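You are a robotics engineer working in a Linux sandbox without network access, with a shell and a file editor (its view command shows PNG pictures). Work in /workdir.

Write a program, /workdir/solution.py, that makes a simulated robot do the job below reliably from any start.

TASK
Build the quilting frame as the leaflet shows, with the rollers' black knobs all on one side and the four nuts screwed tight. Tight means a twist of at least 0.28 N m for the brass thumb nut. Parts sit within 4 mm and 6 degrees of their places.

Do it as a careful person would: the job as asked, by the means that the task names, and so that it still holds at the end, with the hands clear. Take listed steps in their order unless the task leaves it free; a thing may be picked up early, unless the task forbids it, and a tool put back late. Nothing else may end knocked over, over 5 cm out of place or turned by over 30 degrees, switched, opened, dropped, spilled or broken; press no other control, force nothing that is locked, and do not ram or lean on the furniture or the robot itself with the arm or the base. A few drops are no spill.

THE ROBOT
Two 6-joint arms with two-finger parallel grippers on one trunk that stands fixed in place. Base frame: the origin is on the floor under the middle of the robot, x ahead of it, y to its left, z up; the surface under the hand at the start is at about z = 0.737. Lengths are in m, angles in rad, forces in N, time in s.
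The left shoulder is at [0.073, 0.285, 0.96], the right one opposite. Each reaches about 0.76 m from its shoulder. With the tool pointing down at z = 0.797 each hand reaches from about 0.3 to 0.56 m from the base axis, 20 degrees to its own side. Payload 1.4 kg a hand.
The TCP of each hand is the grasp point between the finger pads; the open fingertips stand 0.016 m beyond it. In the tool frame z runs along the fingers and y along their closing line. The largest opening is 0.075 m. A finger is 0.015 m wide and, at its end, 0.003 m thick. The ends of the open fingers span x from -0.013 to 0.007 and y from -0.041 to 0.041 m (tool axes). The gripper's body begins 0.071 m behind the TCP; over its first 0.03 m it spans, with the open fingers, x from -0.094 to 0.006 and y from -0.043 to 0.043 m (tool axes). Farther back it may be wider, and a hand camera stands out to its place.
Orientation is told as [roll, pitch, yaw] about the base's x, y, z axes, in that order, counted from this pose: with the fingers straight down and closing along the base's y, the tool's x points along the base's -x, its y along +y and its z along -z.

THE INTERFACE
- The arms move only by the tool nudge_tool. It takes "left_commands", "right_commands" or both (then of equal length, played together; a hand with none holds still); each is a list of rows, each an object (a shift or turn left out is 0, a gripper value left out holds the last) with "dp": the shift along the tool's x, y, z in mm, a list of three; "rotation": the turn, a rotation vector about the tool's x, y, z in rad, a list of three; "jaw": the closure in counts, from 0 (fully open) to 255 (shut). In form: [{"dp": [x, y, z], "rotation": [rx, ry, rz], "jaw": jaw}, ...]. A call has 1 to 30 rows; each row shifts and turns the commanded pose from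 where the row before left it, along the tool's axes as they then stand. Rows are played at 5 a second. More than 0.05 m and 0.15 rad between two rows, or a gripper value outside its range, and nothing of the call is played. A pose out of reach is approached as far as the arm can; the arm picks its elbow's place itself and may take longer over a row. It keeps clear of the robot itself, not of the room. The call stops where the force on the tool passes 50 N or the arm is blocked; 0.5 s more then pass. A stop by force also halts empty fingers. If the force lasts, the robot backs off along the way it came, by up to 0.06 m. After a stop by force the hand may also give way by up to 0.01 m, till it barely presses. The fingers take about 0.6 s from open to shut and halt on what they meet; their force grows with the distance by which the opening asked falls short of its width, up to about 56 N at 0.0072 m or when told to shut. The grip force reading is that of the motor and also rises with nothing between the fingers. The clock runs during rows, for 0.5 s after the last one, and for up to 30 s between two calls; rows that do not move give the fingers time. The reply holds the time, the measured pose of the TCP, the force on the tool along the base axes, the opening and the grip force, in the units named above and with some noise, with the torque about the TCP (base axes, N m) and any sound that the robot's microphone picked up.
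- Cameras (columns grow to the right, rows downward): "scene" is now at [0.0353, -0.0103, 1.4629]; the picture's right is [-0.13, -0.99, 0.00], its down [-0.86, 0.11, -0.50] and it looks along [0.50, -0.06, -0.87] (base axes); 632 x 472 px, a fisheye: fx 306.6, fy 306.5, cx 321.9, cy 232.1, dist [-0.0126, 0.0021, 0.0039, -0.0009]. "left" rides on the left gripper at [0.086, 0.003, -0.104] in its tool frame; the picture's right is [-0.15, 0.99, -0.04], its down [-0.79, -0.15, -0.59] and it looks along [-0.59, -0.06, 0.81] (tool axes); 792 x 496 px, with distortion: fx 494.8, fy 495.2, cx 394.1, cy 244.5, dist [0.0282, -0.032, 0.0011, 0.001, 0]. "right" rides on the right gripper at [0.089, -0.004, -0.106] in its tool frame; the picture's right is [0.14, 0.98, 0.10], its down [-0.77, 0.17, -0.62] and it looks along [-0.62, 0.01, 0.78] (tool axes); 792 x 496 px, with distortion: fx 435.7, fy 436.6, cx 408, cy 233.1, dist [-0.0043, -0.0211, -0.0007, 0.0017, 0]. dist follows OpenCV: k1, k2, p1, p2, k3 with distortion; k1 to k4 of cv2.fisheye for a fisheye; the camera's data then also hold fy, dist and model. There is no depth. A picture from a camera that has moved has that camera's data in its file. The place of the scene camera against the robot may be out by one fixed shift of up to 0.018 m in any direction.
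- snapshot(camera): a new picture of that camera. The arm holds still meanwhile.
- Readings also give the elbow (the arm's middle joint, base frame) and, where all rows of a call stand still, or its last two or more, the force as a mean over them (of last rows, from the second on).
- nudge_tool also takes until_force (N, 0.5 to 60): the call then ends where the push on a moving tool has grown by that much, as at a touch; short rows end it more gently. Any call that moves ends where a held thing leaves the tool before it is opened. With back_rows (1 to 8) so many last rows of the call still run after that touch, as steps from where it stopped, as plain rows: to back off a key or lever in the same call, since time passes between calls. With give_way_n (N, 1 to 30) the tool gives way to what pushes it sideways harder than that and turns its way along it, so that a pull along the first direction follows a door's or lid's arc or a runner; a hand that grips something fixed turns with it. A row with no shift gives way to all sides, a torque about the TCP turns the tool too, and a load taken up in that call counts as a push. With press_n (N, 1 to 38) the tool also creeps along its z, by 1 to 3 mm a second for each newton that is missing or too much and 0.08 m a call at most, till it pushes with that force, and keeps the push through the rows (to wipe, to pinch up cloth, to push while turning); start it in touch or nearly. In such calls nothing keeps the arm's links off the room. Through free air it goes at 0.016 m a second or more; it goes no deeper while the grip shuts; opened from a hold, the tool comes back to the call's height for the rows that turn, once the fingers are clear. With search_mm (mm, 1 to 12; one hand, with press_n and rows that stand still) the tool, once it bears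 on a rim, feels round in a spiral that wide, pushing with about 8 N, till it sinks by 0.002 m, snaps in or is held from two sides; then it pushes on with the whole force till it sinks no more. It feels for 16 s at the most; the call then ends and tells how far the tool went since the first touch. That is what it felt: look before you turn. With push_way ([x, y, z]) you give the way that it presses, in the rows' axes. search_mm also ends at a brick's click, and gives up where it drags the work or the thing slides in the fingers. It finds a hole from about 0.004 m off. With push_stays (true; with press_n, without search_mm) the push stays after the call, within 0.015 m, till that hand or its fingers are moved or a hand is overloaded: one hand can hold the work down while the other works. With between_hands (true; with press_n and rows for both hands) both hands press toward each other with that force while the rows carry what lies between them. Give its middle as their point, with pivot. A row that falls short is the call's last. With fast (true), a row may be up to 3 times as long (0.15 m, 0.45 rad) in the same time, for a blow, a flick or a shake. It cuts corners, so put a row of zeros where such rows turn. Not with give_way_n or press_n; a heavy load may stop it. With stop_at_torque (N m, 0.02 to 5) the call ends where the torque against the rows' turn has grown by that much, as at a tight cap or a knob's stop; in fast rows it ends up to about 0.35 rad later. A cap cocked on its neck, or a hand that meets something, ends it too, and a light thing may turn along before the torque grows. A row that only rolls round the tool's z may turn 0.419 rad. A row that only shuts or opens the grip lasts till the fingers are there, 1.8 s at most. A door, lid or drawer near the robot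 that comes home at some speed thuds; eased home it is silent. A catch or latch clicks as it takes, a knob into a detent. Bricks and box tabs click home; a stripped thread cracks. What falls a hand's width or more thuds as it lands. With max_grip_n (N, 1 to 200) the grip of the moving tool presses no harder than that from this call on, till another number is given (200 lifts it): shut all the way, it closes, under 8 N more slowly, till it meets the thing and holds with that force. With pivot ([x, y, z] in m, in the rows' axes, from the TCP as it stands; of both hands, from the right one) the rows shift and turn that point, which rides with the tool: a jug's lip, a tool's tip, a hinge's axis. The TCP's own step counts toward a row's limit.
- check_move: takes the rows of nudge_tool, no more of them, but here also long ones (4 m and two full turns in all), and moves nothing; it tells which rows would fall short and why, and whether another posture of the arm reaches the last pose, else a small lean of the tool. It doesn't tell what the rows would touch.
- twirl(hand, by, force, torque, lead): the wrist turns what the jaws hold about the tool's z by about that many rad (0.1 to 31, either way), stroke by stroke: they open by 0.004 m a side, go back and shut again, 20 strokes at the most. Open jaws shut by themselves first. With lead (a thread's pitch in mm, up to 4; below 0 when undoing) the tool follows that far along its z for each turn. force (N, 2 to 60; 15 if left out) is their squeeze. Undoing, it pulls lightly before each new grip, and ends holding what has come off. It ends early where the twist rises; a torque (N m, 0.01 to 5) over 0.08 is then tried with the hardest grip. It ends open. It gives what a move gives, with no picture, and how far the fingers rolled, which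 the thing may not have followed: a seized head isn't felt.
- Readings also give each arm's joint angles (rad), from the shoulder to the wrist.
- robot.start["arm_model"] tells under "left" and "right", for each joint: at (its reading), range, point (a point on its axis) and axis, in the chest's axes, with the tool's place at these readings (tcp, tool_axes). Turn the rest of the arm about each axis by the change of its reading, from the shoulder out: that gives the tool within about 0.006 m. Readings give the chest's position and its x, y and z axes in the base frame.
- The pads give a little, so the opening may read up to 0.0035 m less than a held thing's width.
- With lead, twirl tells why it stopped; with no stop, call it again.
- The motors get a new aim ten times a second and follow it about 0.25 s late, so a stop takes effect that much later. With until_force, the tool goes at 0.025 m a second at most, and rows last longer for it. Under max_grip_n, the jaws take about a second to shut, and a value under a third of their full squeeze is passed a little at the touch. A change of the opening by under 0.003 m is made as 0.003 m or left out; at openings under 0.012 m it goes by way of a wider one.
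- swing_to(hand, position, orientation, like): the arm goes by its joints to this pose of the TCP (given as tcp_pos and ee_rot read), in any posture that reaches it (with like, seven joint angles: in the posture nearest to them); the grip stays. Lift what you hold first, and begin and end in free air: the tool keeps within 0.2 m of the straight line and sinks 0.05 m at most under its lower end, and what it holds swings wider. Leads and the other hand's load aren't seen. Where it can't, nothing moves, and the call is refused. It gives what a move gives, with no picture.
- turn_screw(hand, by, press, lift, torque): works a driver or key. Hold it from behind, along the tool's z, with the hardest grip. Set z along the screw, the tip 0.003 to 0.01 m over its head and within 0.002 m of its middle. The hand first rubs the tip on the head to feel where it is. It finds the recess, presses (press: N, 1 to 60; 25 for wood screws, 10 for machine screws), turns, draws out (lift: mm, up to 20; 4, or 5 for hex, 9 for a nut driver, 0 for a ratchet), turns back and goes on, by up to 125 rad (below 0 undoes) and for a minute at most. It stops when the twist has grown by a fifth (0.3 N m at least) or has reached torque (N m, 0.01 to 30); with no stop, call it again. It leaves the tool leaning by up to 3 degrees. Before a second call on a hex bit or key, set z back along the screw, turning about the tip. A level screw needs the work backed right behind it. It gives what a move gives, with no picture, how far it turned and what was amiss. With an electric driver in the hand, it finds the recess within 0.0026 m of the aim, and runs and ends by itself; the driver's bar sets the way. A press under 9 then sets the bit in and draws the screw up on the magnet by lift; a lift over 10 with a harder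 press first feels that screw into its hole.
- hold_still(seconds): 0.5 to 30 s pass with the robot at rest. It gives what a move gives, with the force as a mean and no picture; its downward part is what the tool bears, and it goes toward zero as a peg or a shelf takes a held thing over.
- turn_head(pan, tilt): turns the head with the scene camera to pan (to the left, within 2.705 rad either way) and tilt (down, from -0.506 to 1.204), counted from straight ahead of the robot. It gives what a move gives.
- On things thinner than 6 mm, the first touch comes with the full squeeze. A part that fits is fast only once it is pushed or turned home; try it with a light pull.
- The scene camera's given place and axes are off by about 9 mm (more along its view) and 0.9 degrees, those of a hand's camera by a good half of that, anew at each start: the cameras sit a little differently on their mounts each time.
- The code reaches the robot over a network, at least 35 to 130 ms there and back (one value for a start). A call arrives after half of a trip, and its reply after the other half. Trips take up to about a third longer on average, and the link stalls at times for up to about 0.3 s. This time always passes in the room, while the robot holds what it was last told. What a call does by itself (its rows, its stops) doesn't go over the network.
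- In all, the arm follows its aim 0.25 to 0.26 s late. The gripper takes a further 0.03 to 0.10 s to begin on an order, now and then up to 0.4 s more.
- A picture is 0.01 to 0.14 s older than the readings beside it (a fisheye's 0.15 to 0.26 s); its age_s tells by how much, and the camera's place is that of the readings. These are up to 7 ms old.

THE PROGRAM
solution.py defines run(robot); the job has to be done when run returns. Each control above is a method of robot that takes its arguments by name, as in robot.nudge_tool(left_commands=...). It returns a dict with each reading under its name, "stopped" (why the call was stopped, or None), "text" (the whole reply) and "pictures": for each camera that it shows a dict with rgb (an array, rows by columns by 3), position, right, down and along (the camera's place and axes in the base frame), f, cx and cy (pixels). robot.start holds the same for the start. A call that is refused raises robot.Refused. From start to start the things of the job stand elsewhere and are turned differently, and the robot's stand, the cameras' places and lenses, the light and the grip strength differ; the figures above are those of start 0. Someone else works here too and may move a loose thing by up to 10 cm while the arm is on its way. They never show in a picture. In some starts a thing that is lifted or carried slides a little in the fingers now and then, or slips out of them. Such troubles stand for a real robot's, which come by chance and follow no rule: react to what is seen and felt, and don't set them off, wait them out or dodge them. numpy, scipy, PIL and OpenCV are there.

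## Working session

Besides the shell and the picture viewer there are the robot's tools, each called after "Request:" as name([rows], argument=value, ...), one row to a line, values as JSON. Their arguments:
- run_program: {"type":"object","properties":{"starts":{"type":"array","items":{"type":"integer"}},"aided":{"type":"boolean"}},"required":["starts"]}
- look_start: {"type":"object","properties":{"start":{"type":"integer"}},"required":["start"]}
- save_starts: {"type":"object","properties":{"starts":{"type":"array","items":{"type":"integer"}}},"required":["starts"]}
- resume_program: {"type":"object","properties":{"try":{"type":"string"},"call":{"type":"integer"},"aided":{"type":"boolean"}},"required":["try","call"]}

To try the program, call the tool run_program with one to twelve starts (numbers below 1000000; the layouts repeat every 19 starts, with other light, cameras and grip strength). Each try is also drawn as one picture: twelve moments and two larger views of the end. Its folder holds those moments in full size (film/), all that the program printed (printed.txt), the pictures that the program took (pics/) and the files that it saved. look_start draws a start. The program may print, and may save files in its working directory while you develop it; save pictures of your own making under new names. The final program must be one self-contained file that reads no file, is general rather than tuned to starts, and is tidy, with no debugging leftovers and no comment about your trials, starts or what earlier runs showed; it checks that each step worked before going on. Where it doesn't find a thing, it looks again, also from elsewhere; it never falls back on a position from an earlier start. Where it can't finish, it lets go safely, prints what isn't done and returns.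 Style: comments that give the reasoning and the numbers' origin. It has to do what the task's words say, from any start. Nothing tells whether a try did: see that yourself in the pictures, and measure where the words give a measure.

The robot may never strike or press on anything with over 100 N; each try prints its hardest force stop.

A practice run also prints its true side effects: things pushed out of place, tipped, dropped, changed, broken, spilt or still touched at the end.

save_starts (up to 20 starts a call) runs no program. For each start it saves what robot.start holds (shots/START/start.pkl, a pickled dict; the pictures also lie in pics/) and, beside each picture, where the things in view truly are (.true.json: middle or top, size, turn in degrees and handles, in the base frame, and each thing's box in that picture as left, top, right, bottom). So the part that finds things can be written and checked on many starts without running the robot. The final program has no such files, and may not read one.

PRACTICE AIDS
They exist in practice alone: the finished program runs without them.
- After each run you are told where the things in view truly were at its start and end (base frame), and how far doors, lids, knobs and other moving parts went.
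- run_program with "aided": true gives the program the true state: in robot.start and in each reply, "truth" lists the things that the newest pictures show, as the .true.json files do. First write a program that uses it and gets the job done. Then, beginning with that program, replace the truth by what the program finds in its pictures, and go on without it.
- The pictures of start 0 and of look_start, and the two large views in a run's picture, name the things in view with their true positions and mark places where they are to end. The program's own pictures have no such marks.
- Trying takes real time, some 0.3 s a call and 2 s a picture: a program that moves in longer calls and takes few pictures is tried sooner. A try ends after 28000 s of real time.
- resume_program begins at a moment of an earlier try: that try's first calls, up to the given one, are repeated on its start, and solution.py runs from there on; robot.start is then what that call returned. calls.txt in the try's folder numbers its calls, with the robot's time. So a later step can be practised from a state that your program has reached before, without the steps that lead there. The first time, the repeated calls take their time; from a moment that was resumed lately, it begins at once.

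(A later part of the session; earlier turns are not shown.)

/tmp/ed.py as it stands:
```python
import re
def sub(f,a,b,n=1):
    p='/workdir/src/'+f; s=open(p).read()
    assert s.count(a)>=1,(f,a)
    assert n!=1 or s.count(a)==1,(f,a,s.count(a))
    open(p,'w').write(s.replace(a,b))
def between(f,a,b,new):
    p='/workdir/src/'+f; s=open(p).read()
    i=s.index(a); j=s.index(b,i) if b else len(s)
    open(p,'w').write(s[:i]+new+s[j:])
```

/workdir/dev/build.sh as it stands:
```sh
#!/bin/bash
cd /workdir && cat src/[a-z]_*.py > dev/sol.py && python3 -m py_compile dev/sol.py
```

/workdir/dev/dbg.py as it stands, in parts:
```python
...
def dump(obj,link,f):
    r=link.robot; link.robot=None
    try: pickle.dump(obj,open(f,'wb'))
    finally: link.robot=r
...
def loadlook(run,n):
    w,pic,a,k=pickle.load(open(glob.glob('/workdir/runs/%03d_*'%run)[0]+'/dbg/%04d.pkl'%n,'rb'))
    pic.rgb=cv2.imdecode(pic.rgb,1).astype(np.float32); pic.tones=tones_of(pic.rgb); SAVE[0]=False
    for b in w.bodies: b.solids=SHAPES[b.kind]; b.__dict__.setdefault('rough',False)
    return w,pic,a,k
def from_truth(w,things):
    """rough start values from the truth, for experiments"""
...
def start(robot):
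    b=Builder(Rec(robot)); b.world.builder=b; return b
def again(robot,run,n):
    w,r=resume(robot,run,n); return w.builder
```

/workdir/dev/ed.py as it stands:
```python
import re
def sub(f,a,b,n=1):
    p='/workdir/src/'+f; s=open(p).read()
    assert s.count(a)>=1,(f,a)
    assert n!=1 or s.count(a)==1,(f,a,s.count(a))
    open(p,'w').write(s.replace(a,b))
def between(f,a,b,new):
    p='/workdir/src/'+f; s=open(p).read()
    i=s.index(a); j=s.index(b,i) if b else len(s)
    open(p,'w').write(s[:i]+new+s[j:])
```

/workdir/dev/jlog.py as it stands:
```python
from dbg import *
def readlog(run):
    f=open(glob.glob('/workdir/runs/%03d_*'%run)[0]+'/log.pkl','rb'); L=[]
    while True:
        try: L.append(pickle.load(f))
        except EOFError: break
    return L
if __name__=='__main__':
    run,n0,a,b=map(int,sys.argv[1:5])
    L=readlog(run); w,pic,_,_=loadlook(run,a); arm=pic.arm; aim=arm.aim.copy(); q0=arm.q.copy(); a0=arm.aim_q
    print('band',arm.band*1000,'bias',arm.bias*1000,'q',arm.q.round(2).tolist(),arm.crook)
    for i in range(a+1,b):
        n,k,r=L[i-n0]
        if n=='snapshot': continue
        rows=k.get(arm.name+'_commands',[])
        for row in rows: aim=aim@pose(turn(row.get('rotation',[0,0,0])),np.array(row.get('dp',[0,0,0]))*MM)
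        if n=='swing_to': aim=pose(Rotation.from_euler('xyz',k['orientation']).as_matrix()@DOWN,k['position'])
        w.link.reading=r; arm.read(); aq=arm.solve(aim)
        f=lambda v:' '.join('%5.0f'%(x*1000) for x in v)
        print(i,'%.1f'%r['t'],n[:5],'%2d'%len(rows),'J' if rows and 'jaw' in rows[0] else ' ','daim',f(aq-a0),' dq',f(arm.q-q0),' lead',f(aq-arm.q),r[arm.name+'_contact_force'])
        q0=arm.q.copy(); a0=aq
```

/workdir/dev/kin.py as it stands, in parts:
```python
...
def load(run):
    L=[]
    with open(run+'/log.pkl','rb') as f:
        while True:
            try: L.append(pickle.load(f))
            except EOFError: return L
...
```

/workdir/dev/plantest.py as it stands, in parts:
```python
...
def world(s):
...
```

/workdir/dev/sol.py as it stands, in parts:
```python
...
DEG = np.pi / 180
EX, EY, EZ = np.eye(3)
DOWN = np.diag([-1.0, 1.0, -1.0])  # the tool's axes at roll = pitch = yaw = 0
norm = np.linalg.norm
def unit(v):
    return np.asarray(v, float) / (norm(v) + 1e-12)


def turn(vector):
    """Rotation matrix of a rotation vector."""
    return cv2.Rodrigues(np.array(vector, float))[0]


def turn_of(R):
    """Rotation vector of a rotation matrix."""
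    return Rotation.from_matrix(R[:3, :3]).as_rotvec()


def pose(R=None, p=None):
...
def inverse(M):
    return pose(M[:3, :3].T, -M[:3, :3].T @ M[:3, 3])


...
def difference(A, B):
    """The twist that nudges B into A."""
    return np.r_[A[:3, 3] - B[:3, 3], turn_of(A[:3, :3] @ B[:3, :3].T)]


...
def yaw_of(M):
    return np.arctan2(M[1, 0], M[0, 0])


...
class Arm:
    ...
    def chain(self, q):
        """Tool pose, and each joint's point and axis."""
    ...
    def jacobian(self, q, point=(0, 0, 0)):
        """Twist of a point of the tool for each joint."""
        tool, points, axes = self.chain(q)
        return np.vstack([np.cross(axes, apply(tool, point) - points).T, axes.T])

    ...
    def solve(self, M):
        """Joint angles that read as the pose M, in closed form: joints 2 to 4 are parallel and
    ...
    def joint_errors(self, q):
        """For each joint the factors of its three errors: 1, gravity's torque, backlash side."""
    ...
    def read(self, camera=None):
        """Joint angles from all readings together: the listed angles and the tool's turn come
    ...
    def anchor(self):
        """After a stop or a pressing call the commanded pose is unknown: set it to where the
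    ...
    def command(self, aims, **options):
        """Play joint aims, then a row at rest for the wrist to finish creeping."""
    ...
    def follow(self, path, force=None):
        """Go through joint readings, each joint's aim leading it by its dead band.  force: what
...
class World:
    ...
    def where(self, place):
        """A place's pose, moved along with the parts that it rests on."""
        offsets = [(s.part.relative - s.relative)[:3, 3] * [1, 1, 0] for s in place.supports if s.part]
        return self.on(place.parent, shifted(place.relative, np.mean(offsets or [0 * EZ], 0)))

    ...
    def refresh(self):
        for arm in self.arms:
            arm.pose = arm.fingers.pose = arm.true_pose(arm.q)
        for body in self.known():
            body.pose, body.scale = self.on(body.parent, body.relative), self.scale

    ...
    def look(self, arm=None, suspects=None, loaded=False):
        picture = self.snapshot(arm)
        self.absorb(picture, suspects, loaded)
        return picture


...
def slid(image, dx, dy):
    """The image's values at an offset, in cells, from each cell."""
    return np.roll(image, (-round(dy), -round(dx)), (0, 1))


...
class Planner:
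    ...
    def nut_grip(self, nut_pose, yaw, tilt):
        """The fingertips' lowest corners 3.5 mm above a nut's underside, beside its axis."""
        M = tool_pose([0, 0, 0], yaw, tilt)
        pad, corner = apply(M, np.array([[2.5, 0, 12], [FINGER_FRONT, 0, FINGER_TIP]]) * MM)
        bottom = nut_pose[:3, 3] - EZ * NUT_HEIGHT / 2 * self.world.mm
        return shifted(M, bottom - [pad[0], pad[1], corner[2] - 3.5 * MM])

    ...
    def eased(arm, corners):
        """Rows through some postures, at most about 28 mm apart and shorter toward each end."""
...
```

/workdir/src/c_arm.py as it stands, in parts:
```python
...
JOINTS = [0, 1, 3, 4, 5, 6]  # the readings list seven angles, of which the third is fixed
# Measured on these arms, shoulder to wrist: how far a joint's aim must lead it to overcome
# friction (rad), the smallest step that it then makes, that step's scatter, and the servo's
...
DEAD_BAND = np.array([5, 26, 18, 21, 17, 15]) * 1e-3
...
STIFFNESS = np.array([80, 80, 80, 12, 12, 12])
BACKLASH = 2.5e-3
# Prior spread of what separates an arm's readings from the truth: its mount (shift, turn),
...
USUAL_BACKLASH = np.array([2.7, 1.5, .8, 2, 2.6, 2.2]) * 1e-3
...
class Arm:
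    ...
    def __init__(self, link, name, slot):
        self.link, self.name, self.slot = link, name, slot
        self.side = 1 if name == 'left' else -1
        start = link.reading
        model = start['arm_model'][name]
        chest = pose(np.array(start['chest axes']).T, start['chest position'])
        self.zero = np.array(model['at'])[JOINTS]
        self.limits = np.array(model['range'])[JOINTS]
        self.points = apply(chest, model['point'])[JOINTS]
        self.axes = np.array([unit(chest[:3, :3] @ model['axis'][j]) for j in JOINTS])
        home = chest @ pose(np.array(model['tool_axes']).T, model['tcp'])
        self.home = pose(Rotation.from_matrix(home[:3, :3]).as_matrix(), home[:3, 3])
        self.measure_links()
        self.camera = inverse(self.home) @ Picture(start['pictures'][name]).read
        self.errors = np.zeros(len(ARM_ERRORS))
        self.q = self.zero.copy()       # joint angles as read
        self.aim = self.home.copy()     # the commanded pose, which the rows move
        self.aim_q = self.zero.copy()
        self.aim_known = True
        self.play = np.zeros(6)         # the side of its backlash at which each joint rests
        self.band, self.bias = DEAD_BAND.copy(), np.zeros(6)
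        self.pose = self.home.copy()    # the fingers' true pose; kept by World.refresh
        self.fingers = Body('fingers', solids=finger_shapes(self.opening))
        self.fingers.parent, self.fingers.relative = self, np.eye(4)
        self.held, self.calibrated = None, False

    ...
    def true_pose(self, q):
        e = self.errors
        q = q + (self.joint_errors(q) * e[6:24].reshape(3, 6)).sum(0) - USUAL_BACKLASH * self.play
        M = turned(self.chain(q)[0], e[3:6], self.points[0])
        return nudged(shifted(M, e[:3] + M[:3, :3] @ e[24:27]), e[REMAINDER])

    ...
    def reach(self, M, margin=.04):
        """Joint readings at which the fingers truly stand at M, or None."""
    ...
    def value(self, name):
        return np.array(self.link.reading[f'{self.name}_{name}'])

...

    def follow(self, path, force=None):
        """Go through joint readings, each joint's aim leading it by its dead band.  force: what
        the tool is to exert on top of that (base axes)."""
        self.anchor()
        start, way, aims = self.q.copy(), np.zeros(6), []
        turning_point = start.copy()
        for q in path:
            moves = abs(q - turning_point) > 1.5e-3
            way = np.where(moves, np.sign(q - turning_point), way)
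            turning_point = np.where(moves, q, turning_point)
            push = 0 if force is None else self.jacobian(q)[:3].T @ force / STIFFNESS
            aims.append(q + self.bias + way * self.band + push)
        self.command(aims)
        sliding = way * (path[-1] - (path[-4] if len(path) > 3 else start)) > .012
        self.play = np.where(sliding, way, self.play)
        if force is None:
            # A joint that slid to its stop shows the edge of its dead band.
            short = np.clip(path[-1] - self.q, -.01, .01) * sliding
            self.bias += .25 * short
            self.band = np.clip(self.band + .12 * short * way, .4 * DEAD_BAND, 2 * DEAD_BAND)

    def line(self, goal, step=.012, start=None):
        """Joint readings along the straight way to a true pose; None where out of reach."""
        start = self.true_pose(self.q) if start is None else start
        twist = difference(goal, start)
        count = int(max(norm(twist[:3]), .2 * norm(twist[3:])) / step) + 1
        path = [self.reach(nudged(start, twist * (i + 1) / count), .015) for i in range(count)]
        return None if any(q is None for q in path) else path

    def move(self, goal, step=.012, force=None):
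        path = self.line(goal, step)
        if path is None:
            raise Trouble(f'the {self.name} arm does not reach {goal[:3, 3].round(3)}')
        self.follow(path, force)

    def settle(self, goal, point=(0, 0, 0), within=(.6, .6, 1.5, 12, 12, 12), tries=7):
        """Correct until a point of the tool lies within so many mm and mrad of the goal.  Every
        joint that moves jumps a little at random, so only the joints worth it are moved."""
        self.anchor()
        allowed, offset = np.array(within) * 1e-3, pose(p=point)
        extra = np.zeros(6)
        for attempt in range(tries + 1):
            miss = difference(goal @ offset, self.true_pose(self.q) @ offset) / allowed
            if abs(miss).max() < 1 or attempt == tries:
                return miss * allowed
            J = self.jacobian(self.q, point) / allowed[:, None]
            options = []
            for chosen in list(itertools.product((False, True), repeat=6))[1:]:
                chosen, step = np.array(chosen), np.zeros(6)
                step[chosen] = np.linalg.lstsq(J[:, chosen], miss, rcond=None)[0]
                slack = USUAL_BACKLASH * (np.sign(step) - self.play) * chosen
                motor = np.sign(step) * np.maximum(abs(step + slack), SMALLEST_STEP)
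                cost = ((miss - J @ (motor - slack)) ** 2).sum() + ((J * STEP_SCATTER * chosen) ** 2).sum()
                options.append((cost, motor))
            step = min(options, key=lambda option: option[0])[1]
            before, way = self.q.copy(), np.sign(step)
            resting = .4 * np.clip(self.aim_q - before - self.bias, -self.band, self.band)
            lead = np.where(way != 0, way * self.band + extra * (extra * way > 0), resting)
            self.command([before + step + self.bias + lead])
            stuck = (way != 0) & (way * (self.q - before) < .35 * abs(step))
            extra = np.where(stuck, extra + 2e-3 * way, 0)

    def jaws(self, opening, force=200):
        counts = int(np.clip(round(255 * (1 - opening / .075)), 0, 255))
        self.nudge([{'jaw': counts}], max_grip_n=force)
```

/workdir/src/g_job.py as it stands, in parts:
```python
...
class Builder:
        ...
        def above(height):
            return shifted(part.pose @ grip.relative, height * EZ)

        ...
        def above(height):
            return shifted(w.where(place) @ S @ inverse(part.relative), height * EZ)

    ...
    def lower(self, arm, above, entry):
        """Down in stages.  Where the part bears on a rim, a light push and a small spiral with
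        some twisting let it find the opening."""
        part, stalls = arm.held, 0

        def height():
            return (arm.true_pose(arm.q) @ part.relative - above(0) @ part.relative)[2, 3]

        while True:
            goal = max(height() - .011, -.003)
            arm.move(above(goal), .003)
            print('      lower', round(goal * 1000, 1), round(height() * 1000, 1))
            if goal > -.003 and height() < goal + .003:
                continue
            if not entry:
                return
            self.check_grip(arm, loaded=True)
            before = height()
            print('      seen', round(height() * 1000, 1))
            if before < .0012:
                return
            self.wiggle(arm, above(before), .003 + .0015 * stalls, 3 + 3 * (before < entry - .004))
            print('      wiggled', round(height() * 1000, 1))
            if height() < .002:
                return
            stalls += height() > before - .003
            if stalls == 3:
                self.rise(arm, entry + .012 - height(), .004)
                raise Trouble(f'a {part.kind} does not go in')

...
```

```bash
cd /workdir && cat $(ls -d runs/* | tail -1)/printed.txt
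```

```text
moved dq -460  617 -931  -62 -630 -990 lead   -7   26  -14    4  -20  -16 [-14.4  -0.4  -4.9] [0.05, 0.0, 0.1]
hold  dq    0    0    0    0   -1   -1 lead   -7   25  -14    4  -19  -15 [-14.2  -0.5  -5.4] [0.08, 0.01, 0.14]
hold  dq    0   -0    0   -0    0    0 lead   -7   25  -14    5  -20  -15 [-14.5  -1.2  -4.5] [0.08, -0.02, 0.08]
hold  dq    0    0    0    0    0    0 lead   -7   25  -14    5  -20  -15 [-15.4  -1.1  -4.7] [0.1, 0.01, 0.15]
hold  dq    0    0    0    0    0    0 lead   -7   25  -14    5  -20  -15 [-15.   -1.3  -5.1] [0.1, 0.01, 0.16]
hold  dq    0    0    0    0    0    0 lead   -7   25  -14    5  -20  -15 [-14.6  -0.3  -5.2] [0.11, 0.0, 0.14]
zero  dq   -0   -0    0    0    0   -0 lead   -7   26  -14    4  -20  -15 [-15.1  -1.   -5.2] [0.06, 0.0, 0.11]
zero  dq    0    0    0    0    0    0 lead   -7   26  -14    4  -20  -15 [-15.1  -0.3  -5. ] [0.08, 0.02, 0.12]
zero  dq    0    0    0    0    0    0 lead   -7   26  -14    4  -20  -15 [-14.7  -2.2  -4.9] [0.07, 0.0, 0.12]
zero  dq    0    0    0    0    0    0 lead   -7   26  -14    4  -20  -15 [-14.3  -0.8  -4.8] [0.07, -0.02, 0.1]
zero  dq    0    0    0    0    0    0 lead   -7   26  -14    4  -20  -15 [-14.3  -0.5  -4.8] [0.07, -0.02, 0.07]
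relax dq    2    1   -5    3    0    1 lead   -3   -1    6   -3   -1   -1 [ 6.6 -1.   3.5] [0.02, 0.1, -0.02]
hold  dq    0    0    0    0    0    0 lead   -3   -1    6   -3   -1   -1 [ 8.1 -1.4  3.9] [-0.05, 0.05, -0.01]
hold  dq    0    0    0    0    0    0 lead   -3   -1    6   -3   -1   -1 [6.7 0.  4.1] [0.02, 0.06, -0.03]
hold  dq    0    0    0    0    0    0 lead   -3   -1    6   -3   -1   -1 [ 8.  -0.6  3.7] [0.01, 0.09, 0.0]
hold  dq    0    0    0    0    0    0 lead   -3   -1    6   -3   -1   -1 [7.7 0.  3.5] [0.02, 0.08, 0.03]
hold  dq    0    0    0    0    0    0 lead   -3   -1    6   -3   -1   -1 [ 7.9 -0.2  4. ] [-0.01, 0.07, 0.0]
zero  dq    0    0    0    0    0    0 lead   -3   -1    6   -3   -1   -1 [ 6.8 -0.7  3.4] [0.03, 0.06, -0.01]
zero  dq    0    0    0    0    0    0 lead   -3   -1    6   -3   -1   -1 [8.9 1.3 3.2] [0.0, 0.06, 0.0]
zero  dq    0    0    0    0    0    0 lead   -3   -1    6   -3   -1   -1 [ 7.6 -1.3  3.8] [0.01, 0.06, 0.02]
zero  dq    0    0    0    0    0    0 lead   -3   -1    6   -3   -1   -1 [ 7.2 -0.4  2.9] [0.01, 0.05, 0.03]
zero  dq    0    0    0    0    0    0 lead   -3   -1    6   -3   -1   -1 [ 7.6 -0.9  3.9] [-0.02, 0.07, 0.0]
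zero  dq    0    0    0    0    0    0 lead   -3   -1    6   -3   -1   -1 [7.4 0.2 3.8] [0.01, 0.08, -0.01]
zero  dq    0    0    0    0    0    0 lead   -3   -1    6   -3   -1   -1 [ 7.4 -0.3  2.8] [-0.01, 0.07, -0.01]
zero  dq    0    0    0    0    0    0 lead   -3   -1    6   -3   -1   -1 [ 7.1 -0.2  3.7] [0.02, 0.06, -0.01]
zero5 dq    0    0    0    0    0    0 lead   -3   -1    6   -3   -1   -1 [ 8.1 -0.7  3.5] [-0.01, 0.09, -0.01]
zero5 dq    0    0    0    0    0    0 lead   -3   -1    6   -3   -1   -1 [ 7.2 -0.2  3.1] [0.0, 0.07, 0.03]
zero5 dq    0    0    0    0    0    0 lead   -3   -1    6   -3   -1   -1 [ 7.5 -1.   4.1] [0.02, 0.11, -0.02]
zero5 dq    0    0    0    0    0    0 lead   -3   -1    6   -3   -1   -1 [ 8.3 -0.3  4.6] [0.02, 0.09, 0.0]
jaw   dq    0   -0    0    0   -0   -0 lead   -3   -1    6   -3   -1   -1 [ 6.2 -0.7  3.1] [0.0, 0.07, 0.0]
jaw   dq    0    0   -0   -0   -0    0 lead   -3   -1    6   -3   -1   -1 [ 6.9 -0.1  2.8] [0.01, 0.04, 0.01]
jaw   dq    0    0    0    0    0    0 lead   -3   -1    6   -3   -1   -1 [ 6.5 -0.1  3.8] [-0.03, 0.05, 0.03]
jaw   dq    0    0    0    0    0    0 lead   -3   -1    6   -3   -1   -1 [6.7 0.3 3.2] [0.03, 0.06, 0.0]
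other dq    0    0    0    0    0    0 lead   -3   -1    6   -3   -1   -1 [ 6.4 -0.6  3.6] [0.0, 0.05, -0.02]
other dq    0    0    0    0    0    0 lead   -3   -1    6   -3   -1   -1 [ 7.5 -0.5  4. ] [0.0, 0.09, 0.02]
other dq    0    0    0    0    0    0 lead   -3   -1    6   -3   -1   -1 [ 6.1 -1.4  3.6] [0.0, 0.05, -0.02]
other dq    0    0    0    0    0    0 lead   -3   -1    6   -3   -1   -1 [ 6.4 -0.4  3. ] [0.0, 0.07, 0.0]
moved dq   -4 -292  532   52  576  990 lead   -7  -35   16   -9   18   20 [12.7 -2.6  3.6] [-0.09, 0.05, -0.14]
hold  dq    0    0    0    0    0    0 lead   -7  -35   16   -9   18   20 [11.1 -2.6  2.1] [-0.08, 0.0, -0.14]
hold  dq    0    0    0    0    0    0 lead   -7  -35   16   -9   18   20 [11.  -1.9  2.9] [-0.1, 0.08, -0.12]
hold  dq    0    0    0    0    0    0 lead   -7  -35   16   -9   18   20 [11.5 -0.7  2.7] [-0.06, 0.07, -0.13]
hold  dq    0    0    0    0    0    0 lead   -7  -35   16   -9   18   20 [11.6 -2.2  2.1] [-0.1, 0.03, -0.11]
hold  dq    0    0    0    0    0    0 lead   -7  -35   16   -9   18   20 [12.2 -2.1  2.6] [-0.09, 0.02, -0.14]
zero  dq    0    0    0    0    0    0 lead   -7  -35   16   -9   18   20 [12.1 -2.3  2.3] [-0.09, 0.05, -0.11]
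zero  dq    0    0    0    0    0    0 lead   -7  -35   16   -9   18   20 [12.3 -1.6  3.1] [-0.1, 0.03, -0.11]
zero  dq    0    0    0    0    0    0 lead   -7  -35   16   -9   18   20 [12.2 -1.8  3.2] [-0.08, 0.06, -0.14]
zero  dq    0    0    0    0    0    0 lead   -7  -35   16   -9   18   20 [11.3 -2.2  2.1] [-0.09, 0.04, -0.13]
zero  dq   -0   -0    0    0    0   -0 lead   -6  -35   16   -9   18   20 [11.5 -1.9  3.3] [-0.07, 0.06, -0.14]
relax dq    1    1    2   -1   -3   -0 lead   -2   -3   -2    1    2    1 [-2.4 -0.7 -1.1] [-0.06, -0.03, -0.02]
hold  dq    0    0    0    0    0    0 lead   -2   -3   -2    1    2    1 [-2.1 -0.8 -0.8] [-0.04, -0.03, -0.02]
hold  dq    0    0    0    0    0    0 lead   -2   -3   -2    1    2    1 [-1.  -0.8 -1.3] [0.0, -0.04, -0.04]
hold  dq    0    0    0    0    0    0 lead   -2   -3   -2    1    2    1 [-1.6 -0.5 -0.7] [-0.04, 0.01, 0.0]
hold  dq    0    0    0    0    0    0 lead   -2   -3   -2    1    2    1 [-1.4 -0.2 -0.4] [-0.01, -0.07, -0.02]
hold  dq    0    0    0    0    0    0 lead   -2   -3   -2    1    2    1 [-1.1  0.3 -1. ] [-0.01, -0.03, -0.01]
zero  dq    0    0    0    0    0    0 lead   -2   -3   -2    1    2    1 [-1.1 -0.3 -1.6] [0.0, 0.01, 0.0]
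zero  dq    0    0    0    0    0    0 lead   -2   -3   -2    1    2    1 [-1.6 -0.6 -0.7] [0.01, -0.02, 0.0]
zero  dq    0    0    0    0    0    0 lead   -2   -3   -2    1    2    1 [-1.4 -0.7 -0.9] [-0.01, -0.07, 0.03]
zero  dq    0    0    0    0    0    0 lead   -2   -3   -2    1    2    1 [-0.2 -0.2 -1.5] [-0.01, -0.02, 0.02]
zero  dq    0    0    0    0    0    0 lead   -2   -3   -2    1    2    1 [-1.3 -0.2 -0.4] [-0.04, -0.07, 0.02]
zero  dq    0    0    0    0    0    0 lead   -2   -3   -2    1    2    1 [-1.4 -0.4 -0.3] [0.01, -0.02, -0.01]
zero  dq    0    0    0    0    0    0 lead   -2   -3   -2    1    2    1 [-1.6  0.7 -1.9] [-0.03, -0.04, -0.03]
zero  dq    0    0    0    0    0    0 lead   -2   -3   -2    1    2    1 [-1.2 -0.1 -1. ] [-0.04, -0.02, 0.06]
zero5 dq    0    0    0    0    0    0 lead   -2   -3   -2    1    2    1 [-1.5  0.6 -0.6] [-0.02, -0.01, -0.03]
zero5 dq    0    0    0    0    0    0 lead   -2   -3   -2    1    2    1 [-1.5 -0.2 -1.4] [-0.04, -0.04, -0.05]
zero5 dq    0    0    0    0    0    0 lead   -2   -3   -2    1    2    1 [-1.6 -1.1 -0.6] [-0.03, -0.06, -0.02]
zero5 dq    0    0    0    0    0    0 lead   -2   -3   -2    1    2    1 [-1.6 -0.3 -1.2] [-0.03, 0.0, 0.0]
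jaw   dq   -0   -0   -0   -0   -0   -1 lead   -2   -3   -2    1    3    2 [ 6.8 -0.7  3.2] [-0.01, 0.06, 0.02]
jaw   dq   -0    0    0    0    0    1 lead   -2   -3   -2    1    2    1 [-1.9 -0.3 -1.9] [-0.01, -0.02, -0.03]
jaw   dq   -0   -0   -0   -0   -0   -1 lead   -2   -3   -2    1    3    2 [7.2 0.  1.8] [-0.04, 0.03, 0.02]
jaw   dq    0    0    0    1    0    1 lead   -2   -4   -2    1    2    1 [-1.5 -0.8 -1.4] [0.01, -0.03, -0.01]
other dq    0    0    0    0    0    0 lead   -2   -4   -2    1    2    1 [-2.  -0.8 -1.5] [0.0, 0.0, -0.01]
other dq    0    0    0    0    0    0 lead   -2   -4   -2    1    2    1 [-2.3  0.  -0.4] [-0.04, -0.06, -0.04]
other dq    0    0    0    0    0    0 lead   -2   -4   -2    1    2    1 [-2.7 -0.4 -1.2] [-0.01, -0.06, -0.04]
other dq    0    0    0    0    0    0 lead   -2   -4   -2    1    2    1 [-1.5 -0.3 -0.7] [0.0, -0.03, 0.0]
```

```bash
cd /workdir/dev && cat > ../solution.py <<'EOF'
import sys; sys.path.insert(0,'/workdir/dev')
from dbg import *
def run(robot):
    b=start(robot); w=b.world; R=w.link.robot; P=b.planner; arm=w.arms[0]
    f=lambda v:' '.join('%3.0f'%(x*1000) for x in v)
    q=np.array([.09,.9,.55,1.3,1.3,-.5])
    def ramp(tag,d,trig,j,n=16):
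        arm.follow(P.eased(arm,[arm.q,q]))
        arm.follow([q+d*k for k in range(1,7)])
        out=[];lead=[]
        for i in range(n):
            q0=arm.q.copy(); a=arm.aim_q+d
            arm.command([a+t for t in trig]+[a]); out.append((arm.q-q0)[j]); lead.append((arm.aim_q-arm.q)[j])
        print(tag,'dq  ',f(out)); print(tag,'lead',f(lead))
    s=np.array([0,-2.4,5,-2.6,0,0])*1e-3; E=np.eye(6)*1e-3
    ramp('plain',s,[],2,24)
    ramp('roll10',s,[10*E[5]],2)
    ramp('roll25',s,[25*E[5]],2)
    ramp('j1_6',s,[6*E[0]],2)
    ramp('j6',E[5],[],5)
    ramp('j1',.7*E[0],[],0)
    ramp('j1 roll',.7*E[0],[25*E[5]],0)
    ramp('j3',E[2],[],2)
    ramp('j3 roll',E[2],[25*E[5]],2)
EOF
```

```text
(no output)
```

Request:
run_program(starts=[3], aided=true)

```text
start 3: the program ran to its end; ended at 201 s after 170 calls; force stops 0; side effects: none; picture: runs/018_start3/film.png
truly, at the start (base frame, m): frame leg middle [0.354, -0.316, 0.827], turned 87.0 degrees; frame leg middle [0.421, -0.319, 0.827], turned 87.0 degrees; frame leg middle [0.488, -0.322, 0.827], turned 87.0 degrees; frame leg middle [0.555, -0.325, 0.827], turned -91.0 degrees; notched rail middle [0.489, 0.268, 0.77], turned 178.0 degrees; notched rail middle [0.476, -0.129, 0.77], turned -6.0 degrees; quilt roller middle [0.489, 0.436, 0.776], turned -3.0 degrees; quilt roller middle [0.487, 0.379, 0.776], turned -3.0 degrees; quilt roller middle [0.484, 0.321, 0.776], turned -3.0 degrees; keeper bar middle [0.412, -0.18, 0.765], turned 170.0 degrees; keeper bar middle [0.408, -0.247, 0.765], turned -167.0 degrees; brass thumb nut middle [0.366, 0.174, 0.765], turned -20.0 degrees; brass thumb nut middle [0.339, 0.086, 0.765], turned -105.0 degrees; brass thumb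 nut middle [0.334, 0.03, 0.765], turned 4.0 degrees; brass thumb nut middle [0.349, -0.056, 0.765], turned -39.0 degrees; project board middle [0.472, 0.057, 0.765], turned -93.0 degrees
truly, at the end (base frame, m): frame leg middle [0.354, -0.316, 0.827], turned 87.0 degrees; frame leg middle [0.421, -0.319, 0.827], turned 87.0 degrees; frame leg middle [0.488, -0.322, 0.827], turned 87.0 degrees; frame leg middle [0.555, -0.325, 0.827], turned -91.0 degrees; notched rail middle [0.489, 0.268, 0.77], turned 178.0 degrees; notched rail middle [0.476, -0.129, 0.77], turned -6.0 degrees; quilt roller middle [0.489, 0.436, 0.776], turned -3.0 degrees; quilt roller middle [0.487, 0.379, 0.776], turned -3.0 degrees; quilt roller middle [0.484, 0.321, 0.776], turned -3.0 degrees; keeper bar middle [0.412, -0.18, 0.765], turned 170.0 degrees; keeper bar middle [0.408, -0.247, 0.765], turned -167.0 degrees; brass thumb nut middle [0.366, 0.174, 0.765], turned -20.0 degrees; brass thumb nut middle [0.339, 0.086, 0.765], turned -105.0 degrees; brass thumb nut middle [0.334, 0.03, 0.765], turned 4.0 degrees; brass thumb nut middle [0.349, -0.056, 0.765], turned -39.0 degrees; frame base middle [0.505, 0.056, 0.768], turned -93.0 degrees
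plain dq    -0   0  27  -0   1  -0   0   0   3  19   0  12  -0   0   0   0   0  19   8   0  23   0   7  -0
plain lead  16  21  -0   5  10  15  20  25  26  12  17   9  15  20  25  30  35  21  19  24   6  11   9  14
roll10 dq     1   0   0   0  -1  36  -1   8   0   0   0  15   0   1   4   9
roll10 lead   7  12  17  22  27  -3   3  -0   5  10  15   5  10  14  15  11
roll25 dq    31  10   2  -0  -2  29  -8   7  -5  11   5   2  10   2   6   6
roll25 lead   7   2   5  10  17  -7   6   4  14   8   8  11   6  10   9   7
j1_6 dq     2  -2  -5  22   1  -2  -3   0   1   0  12  28  13  -9   6   2
j1_6 lead  12  20  29  13  16  23  31  36  40  44  37  14   5  19  18  21
j6 dq     4   0  -0   0   0   0   2   2   0   0   0   0   0   0   0  13
j6 lead  16  16  17  18  19  20  20  19  20  21  22  23  24  25  26  13
j1 dq     0   0   0   2  -1  -0   1  -0   1  -1   0  -1   2   1   0   0
j1 lead   8   8   9   8   9  10  10  10  10  12  12  14  13  13  13  14
j1 roll dq     1  -2   4  -3   0   1   1   0   0  -3   2  -0   1   1  -0  -2
j1 roll lead   5   7   5   8   8   8   7   8   8  12  10  11  11  10  11  13
j3 dq     0   5   0   6   0  33  -0  -4 -20   0   0   0  -2   0  15   5
j3 lead  56  52  53  48  49  16  17  23  44  45  46  47  50  51  37  33
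j3 roll dq    -5   3   0 -33  -4  12   8   1  -0  16  -8  14 -19  36 -21  -2
j3 roll lead  29  27  28  62  67  56  49  49  50  35  43  30  50  15  37  40
```

```bash
cd /workdir/dev && cat > ../solution.py <<'EOF'
import sys; sys.path.insert(0,'/workdir/dev')
from dbg import *
def run(robot):
    b=start(robot); w=b.world; R=w.link.robot; P=b.planner; arm=w.arms[0]
    rng=np.random.default_rng(1); out=[]
    q=np.array([.2,.1,1.6,1.2,1.3,-.3])
    arm.follow(P.eased(arm,[arm.q,q]))
    way=np.array([1,1,-1,1,1,1])
    for rep in range(4):
        if rep==2: arm.aim_known=False; arm.anchor()
        s=way*(1 if rep%2==0 else -1)
        arm.command([arm.aim_q+s*.07])
        for i in range(30):
            a=arm.aim_q+s*rng.uniform(.012,.022,6)
            arm.command([a]); out.append((rep,arm.aim.copy(),arm.aim_q.copy(),arm.q.copy()))
    pickle.dump(out,open('ramp.pkl','wb'))
EOF
```

```text
(no output)
```

Request:
run_program(starts=[3], aided=true)

```text
start 3: the program ran to its end; ended at 130 s after 126 calls; force stops 0; side effects: none; picture: runs/019_start3/film.png
truly, at the start (base frame, m): frame leg middle [0.354, -0.316, 0.827], turned 87.0 degrees; frame leg middle [0.421, -0.319, 0.827], turned 87.0 degrees; frame leg middle [0.488, -0.322, 0.827], turned 87.0 degrees; frame leg middle [0.555, -0.325, 0.827], turned -91.0 degrees; notched rail middle [0.489, 0.268, 0.77], turned 178.0 degrees; notched rail middle [0.476, -0.129, 0.77], turned -6.0 degrees; quilt roller middle [0.489, 0.436, 0.776], turned -3.0 degrees; quilt roller middle [0.487, 0.379, 0.776], turned -3.0 degrees; quilt roller middle [0.484, 0.321, 0.776], turned -3.0 degrees; keeper bar middle [0.412, -0.18, 0.765], turned 170.0 degrees; keeper bar middle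 [0.408, -0.247, 0.765], turned -167.0 degrees; brass thumb nut middle [0.366, 0.174, 0.765], turned -20.0 degrees; brass thumb nut middle [0.339, 0.086, 0.765], turned -105.0 degrees; brass thumb nut middle [0.334, 0.03, 0.765], turned 4.0 degrees; brass thumb nut middle [0.349, -0.056, 0.765], turned -39.0 degrees; project board middle [0.472, 0.057, 0.765], turned -93.0 degrees
truly, at the end (base frame, m): frame leg middle [0.354, -0.316, 0.827], turned 87.0 degrees; frame leg middle [0.421, -0.319, 0.827], turned 87.0 degrees; frame leg middle [0.488, -0.322, 0.827], turned 87.0 degrees; frame leg middle [0.555, -0.325, 0.827], turned -91.0 degrees; notched rail middle [0.489, 0.268, 0.77], turned 178.0 degrees; notched rail middle [0.476, -0.129, 0.77], turned -6.0 degrees; quilt roller middle [0.489, 0.436, 0.776], turned -3.0 degrees; quilt roller middle [0.487, 0.379, 0.776], turned -3.0 degrees; quilt roller middle [0.484, 0.321, 0.776], turned -3.0 degrees; keeper bar middle [0.412, -0.18, 0.765], turned 170.0 degrees; keeper bar middle [0.408, -0.247, 0.765], turned -167.0 degrees; brass thumb nut middle [0.366, 0.174, 0.765], turned -20.0 degrees; brass thumb nut middle [0.339, 0.086, 0.765], turned -105.0 degrees; brass thumb nut middle [0.334, 0.03, 0.765], turned 4.0 degrees; brass thumb nut middle [0.349, -0.056, 0.765], turned -39.0 degrees; frame base middle [0.505, 0.056, 0.768], turned -93.0 degrees
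```

```bash
cd /workdir/dev && cat > quant.py <<'EOF'
from plantest import *
w,T,st=world(3); arm=w.arms[0]
out=pickle.load(open('/workdir/runs/019_start3/ramp.pkl','rb'))
def coords(M): return np.r_[M[:3,3],Rotation.from_matrix(M[:3,:3]@DOWN).as_euler('xyz')]
X=[];E=[];Q=[];EQ=[]
for rep in range(4):
    o=[x for x in out if x[0]==rep]; lead=np.array([x[2]-x[3] for x in o]); m=lead.mean(0)
    print(rep,'lead',m*1000,'sd',lead.std(0)*1000)
    t=np.arange(len(o)); fit=np.polyval(np.polyfit(t,lead,1),t[:,None])
    for x,m in zip(o,fit): X.append(coords(x[1])); E.append(coords(arm.chain(x[3]+m)[0])-coords(x[1])); Q.append(x[2]); EQ.append(x[3]+m-x[2])
X,E,Q,EQ=map(np.array,(X,E,Q,EQ)); np.set_printoptions(precision=2)
print('cart sd',E.std(0)*1000); print(np.corrcoef(E.T)); print(np.corrcoef(EQ.T))
for name,A,B in (('cart',X,E),('joint',Q,EQ)):
  for part in (slice(0,60),slice(60,120)):
    for k in range(6):
        f=np.arange(30,2500 if (k<3 and name=='cart') else 600,.2); Z=np.exp(2j*np.pi*np.outer(f,A[part,k]))@B[part,k]/60/B[part,k].std()*2**.5
        i=abs(Z).argmax(); print(name,k,'period %.3f'%(1000/f[i]),'corr %.2f'%abs(Z[i]),'phase %.2f'%(np.angle(Z[i])/2/np.pi),end=' | ')
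    print()
EOF
python3 quant.py
```

```text
0 lead [  8.7  23.4 -25.8  20.7  17.8  17.3] sd [1.8 3.  3.8 3.5 2.1 2.4]
1 lead [ -7.  -28.3  12.8 -23.1 -17.7 -16.8] sd [1.9 4.1 4.3 3.8 1.9 2.6]
2 lead [  9.3  21.4 -21.8  22.8  17.8  17.9] sd [1.9 3.3 4.6 3.5 1.9 2.4]
3 lead [ -7.8 -31.8  17.4 -23.5 -17.6 -16.7] sd [1.3 4.6 4.5 3.1 1.9 2.3]
cart sd [0.47 0.54 0.5  1.79 2.53 2.22]
[[ 1.    0.02  0.09  0.08 -0.25  0.07]
 [ 0.02  1.    0.11 -0.21 -0.09  0.29]
 [ 0.09  0.11  1.   -0.02 -0.56  0.07]
 [ 0.08 -0.21 -0.02  1.    0.05 -0.09]
 [-0.25 -0.09 -0.56  0.05  1.   -0.05]
 [ 0.07  0.29  0.07 -0.09 -0.05  1.  ]]
[[ 1.    0.23 -0.19  0.15  0.61  0.44]
 [ 0.23  1.   -0.9   0.8   0.15  0.1 ]
 [-0.19 -0.9   1.   -0.85 -0.14 -0.1 ]
 [ 0.15  0.8  -0.85  1.    0.05  0.1 ]
 [ 0.61  0.15 -0.14  0.05  1.    0.53]
 [ 0.44  0.1  -0.1   0.1   0.53  1.  ]]
cart 0 period 0.495 corr 0.43 phase 0.27 | cart 1 period 1.728 corr 0.53 phase 0.05 | cart 2 period 0.842 corr 0.41 phase 0.45 | cart 3 period 4.826 corr 0.50 phase 0.46 | cart 4 period 10.183 corr 0.43 phase -0.02 | cart 5 period 2.382 corr 0.31 phase 0.17 | 
cart 0 period 1.461 corr 0.46 phase 0.27 | cart 1 period 0.433 corr 0.46 phase 0.30 | cart 2 period 0.662 corr 0.39 phase -0.16 | cart 3 period 2.664 corr 0.51 phase -0.21 | cart 4 period 3.422 corr 0.45 phase -0.36 | cart 5 period 1.830 corr 0.37 phase -0.02 | 
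joint 0 period 3.885 corr 0.44 phase 0.45 | joint 1 period 3.589 corr 0.48 phase 0.14 | joint 2 period 4.266 corr 0.52 phase -0.02 | joint 3 period 5.945 corr 0.46 phase -0.12 | joint 4 period 7.496 corr 0.51 phase 0.23 | joint 5 period 2.194 corr 0.40 phase -0.25 | 
joint 0 period 14.663 corr 0.47 phase 0.17 | joint 1 period 2.672 corr 0.49 phase -0.18 | joint 2 period 1.939 corr 0.45 phase 0.25 | joint 3 period 2.714 corr 0.50 phase 0.45 | joint 4 period 5.118 corr 0.49 phase -0.07 | joint 5 period 1.779 corr 0.40 phase -0.50 | 
```

```bash
cd /workdir/dev && cat >> quant.py <<'EOF'
D=[]
for rep in range(4):
    o=[x for x in out if x[0]==rep]; m=np.mean([x[2]-x[3] for x in o],0); Ms=[arm.chain(x[3]+m)[0] for x in o]
    D+=[np.r_[(inverse(a)@b)[:3,3],turn_of(inverse(a)@b)] for a,b in zip(Ms,Ms[1:])]
D=np.array(D)
for k in range(6):
    f=np.arange(300,2500,1) if k<3 else np.arange(60,600,.2); Z=abs(np.exp(2j*np.pi*np.outer(f,D[:,k])).mean(1)); print(k,1000/f[Z.argmax()],Z.max(),'autocorr',np.corrcoef(E[1:,k],E[:-1,k])[0,1])
EOF
python3 quant.py | tail -6
```

```text
0 0.4137360364087712 0.19549865074260703 autocorr 0.05942975244691573
1 3.3112582781456954 0.1824403436855385 autocorr 0.18119367370984008
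2 0.40551500405515006 0.15965030371949757 autocorr -0.11408403995768074
3 3.015681544028915 0.2584658822551131 autocorr -0.07645280815147054
4 2.6795284030010396 0.1833556794889042 autocorr -0.0738768352403238
5 9.727626459143911 0.24588283491901786 autocorr -0.07897068545909518
```

```bash
cd /workdir/dev && cat > bandfit.py <<'EOF'
from jlog import *
from plantest import world
NOISE=np.array([.45]*3+[2.]*3)*1e-3
def collect(runs,s):
    w,T,st=world(s); out={a.name:[] for a in w.arms}
    aims={a.name:a.home.copy() for a in w.arms}
    for run,last in runs:
        for n,k,r in readlog(run)[1:last]:
            if 'left_tcp_pos' not in r: continue
            for arm in w.arms:
                rows=k.get(arm.name+'_commands',[]); A=[aims[arm.name]]
                for row in rows:
                    if 'rotation' in row: A.append(A[-1]@pose(turn(row['rotation']),np.array(row.get('dp',[0,0,0]))*MM))
                aims[arm.name]=A[-1]; q0=arm.q.copy(); w.link.reading=r; arm.read()
                if len(A)>7:
                    Q=np.array([arm.solve(a) for a in A[-5:]]); Ji=np.linalg.inv(arm.jacobian(arm.q))*NOISE
                    d=Q[-1]-Q[0]; way=np.sign(d); ok=(abs(d)>.03+3*norm(Ji,axis=1))&(np.diff(Q,axis=0)*way>0).all(0)
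                    out[arm.name].append((Q[-1]-arm.q,way,ok,arm.joint_errors(arm.q)[1],norm(Ji,axis=1),abs(Q[-1]-Q[-2]),arm.opening))
    return out
out=collect([(12,240),(15,None)],3)
for name,o in out.items():
    lead,way,ok,g,sd,last=[np.array([x[i] for x in o]) for i in range(6)]
    for j in range(6):
        k=ok[:,j]; wt=1/np.hypot(sd[k,j],.002); s='%s j%d n=%d'%(name,j+1,k.sum())
        for cols in ([way[k,j],np.ones(k.sum())],[way[k,j],g[k,j]],[way[k,j],np.ones(k.sum()),g[k,j],way[k,j]*abs(g[k,j])]):
            A=np.array(cols).T; ww=wt.copy()
            for it in range(5):
                x=np.linalg.lstsq(A*ww[:,None],lead[k,j]*ww,rcond=None)[0]; r=lead[k,j]-A@x; ww=wt/np.sqrt(1+(r*wt/2)**2)
            s+='  %s mad %.1f'%(x*1000,1.48*np.median(abs(r))*1000)
        print(s,'noise %.1f'%(np.median(sd[k,j])*1000),'g %.1f..%.1f'%(g[k,j].min(),g[k,j].max()))
EOF
python3 bandfit.py
```

```text
left j1 n=17  [6.3 0. ] mad 2.2  [6.3 0. ] mad 2.2  [6.3 0.  0.  0. ] mad 2.2 noise 1.4 g 0.0..0.0
left j2 n=13  [26.1 -0.6] mad 8.3  [26.2 -0. ] mad 7.6  [-2.6  7.4 -1.4  3.7] mad 3.1 noise 2.5 g 6.3..13.3
left j3 n=12  [17.9 -1.8] mad 7.4  [17.8 -0.3] mad 7.3  [-0.2  4.8 -1.1  3.4] mad 6.6 noise 3.5 g 4.3..6.2
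left j4 n=14  [29.5  0.9] mad 6.9  [26.8 -7.3] mad 6.3  [ 28.4   5.8 -10.2   3.2] mad 3.5 noise 3.9 g 0.1..1.4
left j5 n=5  [18.8  1.7] mad 1.4  [19.1  7. ] mad 2.9  [19.9  1.8  6.3 -6.3] mad 1.1 noise 2.4 g -0.1..0.1
left j6 n=12  [19.7 -1.4] mad 3.5  [  19.  -204.5] mad 3.2  [ 18.4  -1.1  25.9 226.5] mad 2.6 noise 2.4 g -0.0..0.0
right j1 n=14  [9.6 0.9] mad 3.3  [10.2  0. ] mad 4.0  [9.6 0.9 0.  0. ] mad 3.3 noise 1.4 g 0.0..0.0
right j2 n=10  [25.9 -6.8] mad 5.4  [27.3 -0.8] mad 5.1  [36.6 -9.2  0.5 -1.3] mad 2.6 noise 2.6 g 6.5..12.6
right j3 n=12  [16.4  6.2] mad 6.5  [16.6  1.2] mad 6.5  [ 69.2  14.   -1.8 -10. ] mad 5.9 noise 4.7 g 5.1..6.1
right j4 n=14  [26.  -4.4] mad 6.5  [ 24.9 -10.6] mad 6.5  [25.8 -2.4 -8.7 -2.9] mad 4.4 noise 3.8 g 0.0..1.2
right j5 n=4  [19.2 -3.4] mad 1.7  [ 19.3 -21.7] mad 2.9  [17.6 -3.4  9.7 25.3] mad 0.0 noise 2.2 g -0.0..0.2
right j6 n=4  [16.7  1.1] mad 2.8  [  15.6 -302.8] mad 0.5  [  15.8    0.4 -310.1  -42. ] mad 0.0 noise 2.3 g -0.0..0.0
```

```bash
cd /workdir/dev && cat > /tmp/e1.py <<'EOF'
import sys; sys.path.insert(0,'/workdir/dev')
from ed import *
between('c_arm.py',"# Measured on these arms, shoulder to wrist","BACKLASH = 2.5e-3",'''# Measured on these arms, shoulder to wrist.  A joint slides only while its aim leads it, by a
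# sum of four terms (rad): a fixed one and one for the way it moves, then the change of both
# per N m by which gravity's torque exceeds the usual.  Each arm learns its own as it goes.
LEADS = 1e-3 * np.array([[0, -3, 0, 0, 0, 0], [7, 26, 18, 23, 18, 17], [0, -.5, 0, -4, 0, 0], [0, 1, 1, 0, 0, 0]])
LEADS_SPREAD = 1e-3 * np.array([[2, 5, 5, 5, 3, 3], [2, 4, 4, 4, 3, 3], [0, 1, 1, 8, 8, 0], [0, 1.5, 1.5, 5, 0, 0]])
USUAL_TORQUE = np.array([0, 9, 5.4, .7, 0, 0])
STIFFNESS = np.array([80, 80, 80, 12, 12, 12])       # of the servos, N m / rad
JITTER = np.array([.45, .45, .45, 2, 2, 2]) * 1e-3   # each new aim of the tool is off by this much
''')
sub('c_arm.py',"        self.band, self.bias = DEAD_BAND.copy(), np.zeros(6)\n","        self.leads, self.leads_P = LEADS.ravel(), np.diag(LEADS_SPREAD.ravel() ** 2)\n")
between('c_arm.py',"    def follow(self","    def line(self",'''    def lead_terms(self, q, way):
        """The matrix that turns self.leads into each joint's lead."""
        load = self.joint_errors(q)[1] - USUAL_TORQUE
        return np.hstack([np.diag(factor) for factor in (np.ones(6), way, load, way * load)])

    def jitter(self):
        """The joints' share of the aim's jitter; ten times the usual with a nearly straight elbow."""
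        return np.linalg.inv(self.jacobian(self.q)) * JITTER

    def follow(self, path, force=None):
        """Go through joint readings, each joint's aim leading it enough to overcome friction.
        force: given when the tool is in touch, what it is to exert (base axes)."""
        self.anchor()
        start, way, aims = self.q.copy(), np.zeros(6), []
        turning_point = start.copy()
        for q in path:
            moves = abs(q - turning_point) > 1e-3
            way = np.where(moves, np.sign(q - turning_point), way)
            turning_point = np.where(moves, q, turning_point)
            push = 0 if force is None else self.jacobian(q)[:3].T @ force / STIFFNESS
            aims.append(q + self.lead_terms(q, way) @ self.leads + push)
        self.command(aims)
        lately = way * (path[-1] - (path[-4] if len(path) > 3 else start))
        self.play = np.where(lately > .012, way, self.play)
        self.leads_P[:6, :6] += np.diag(LEADS_SPREAD[0] ** 2) * np.clip(abs(self.q - start).max() / 2, .01, .25)
        if force is None:
            self.learn(way, lately > (len(path) > 1) * 3 * norm(self.jitter(), axis=1))

    def learn(self, way, slid):
        """A joint that slid right to its stop shows the lead that it needs."""
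        H, jitter = self.lead_terms(self.q, way)[slid], self.jitter()[slid]
        surprise = (self.aim_q - self.q)[slid] - H @ self.leads
        S = H @ self.leads_P @ H.T + jitter @ jitter.T + np.eye(len(H)) * 1.5e-3 ** 2
        if slid.any():
            outlier = max(1, surprise @ np.linalg.solve(S, surprise) / (4 * len(H)))
            gain = self.leads_P @ H.T @ np.linalg.inv(S * outlier)
            self.leads, self.leads_P = self.leads + gain @ surprise, self.leads_P - gain @ H @ self.leads_P

''')
between('c_arm.py',"    def settle(self","    def jaws(self",'''    def settle(self, goal, point, within, tries):
        """Correct until a point of the tool lies within so many mm and mrad of the goal, and
        return the miss.  Every joint that moves errs a little, so only those worth it are moved."""
        allowed, offset = np.array(within) * 1e-3, pose(p=point)
        draws = np.random.default_rng(0).normal(size=(2, 100, 6))
        for attempt in range(tries + 1):
            miss = difference(goal @ offset, self.true_pose(self.q) @ offset) / allowed
            if abs(miss).max() < 1 + attempt / tries / 2 or attempt == tries:
                break
            J, jitter = self.jacobian(self.q, point) / allowed[:, None], self.jitter()
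            errors, band = draws[0] @ jitter.T + draws[1] * LEADS_SPREAD[0] / 3, self.leads[6:12]
            options = []
            for chosen in itertools.product((0, 1), repeat=6):
                A = J * chosen
                step = np.linalg.solve(A.T @ A + np.eye(6) / .06 ** 2, A.T @ miss)
                slack = USUAL_BACKLASH * (np.sign(step) - self.play) * chosen
                lead = step + slack + np.sign(step) * band + errors * any(chosen)
                moved = lead - lead.clip(-band - abs(slack), band + abs(slack))
                options.append((((miss - moved @ J.T) ** 2).mean(), [self.q + step + slack]))
            # Near full stretch the jitter does no harm to joints that all slide along with it:
            # fold the arm by a millimetre or two, and come out again.
            fold = 3 * jitter @ unit(jitter[2]) * [0, 1, 1, 1, 0, 0]
            end = self.q + step + USUAL_BACKLASH * (np.sign(np.where(fold, -fold, step)) - self.play)
            options.append((1.5 * ((errors @ J.T) ** 2).mean(), [end + fold, end]))
            self.follow(min(options[1:], key=lambda option: option[0])[1])
        return miss * allowed

''')
sub('c_arm.py',"""            for chosen in itertools.product((0, 1), repeat=6):""","""            for chosen in list(itertools.product((0, 1), repeat=6))[1:]:""")
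sub('c_arm.py',"errors * any(chosen)","errors")
sub('c_arm.py',"min(options[1:], key","min(options, key")
sub('g_job.py',"            arm.move(above(goal), .003)\n","            arm.move(above(goal), .004, 0 * EZ)\n")
sub('../dev/dbg.py',"    return w,pic,a,k\n","""    for x in w.arms:
        if not hasattr(x,'leads'): x.leads,x.leads_P=LEADS.ravel(),np.diag(LEADS_SPREAD.ravel()**2)
    return w,pic,a,k
""")
EOF
python3 /tmp/e1.py && ./build.sh && cat > ../solution.py <<'EOF'
import sys; sys.path.insert(0,'/workdir/dev')
from dbg import *
def run(robot):
    b=again(robot,16,674); w=b.world; R=w.link.robot; P=b.planner
    place=b.places[11]; nut=place.part; arm=w.arms[0]; tilt=40*DEG
    def T(tag):
        t=min([t for t in R.truth if 'nut' in t['name']],key=lambda t:norm(t['centre']-nut.pose[:3,3]))
        k=[t for t in R.truth if 'keeper' in t['name']][0]; l=[t for t in R.truth if 'leg' in t['name']][0]
        w.refresh(); F=arm.value('contact_force'); M=arm.value('moment')
        yaw=yaw_of(pose(arm.pose[:3,:3]@DOWN))
        rate=(arm.reach(P.nut_grip(nut.pose,yaw-.01,tilt),0)-arm.reach(P.nut_grip(nut.pose,yaw,tilt),0))/.01
        lag=arm.aim_q-arm.q-arm.lead_terms(arm.q,np.sign(rate))@arm.leads
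        print('   ',tag,t['centre'],t['yaw'],t['tilt'],'leg',l['yaw'],'kp',k['yaw'],'M',M.tolist(),F,'g %.0f'%arm.value('grip_force'),'op %.1f'%(arm.opening*1000),'yaw %.1f'%(yaw/DEG),'miss',difference(arm.pose,P.nut_grip(nut.pose,yaw,tilt))[:3]*1000,'lagT %.2f'%((lag*STIFFNESS*rate)[[0,4,5]].sum()))
    def arc(a,c,step=.11):
        n=int(abs(c-a)/step)+1
        return [arm.reach(P.nut_grip(nut.pose,y,tilt),.01) for y in np.linspace(a,c,n+1)[1:]]
    y=57*DEG
    for force in (0,12,20,30,200):
        arm.follow(arc(y,10*DEG)); y=10*DEG; w.look(arm); T('back')
        arm.settle(P.nut_grip(nut.pose,y,tilt),(0,0,.012),(1.5,1.5,1.5,30,30,60),3)
        T('set')
        if force: arm.jaws(0,force); T('shut %d'%force)
        for i in range(8):
            arm.follow(arc(y,y-5*DEG),0*EZ); y-=5*DEG; T('turn')
        arm.follow([arm.q],0*EZ); arm.jaws(.042); T('open')
    w.look(arm)
EOF
```

```text
(no output)
```

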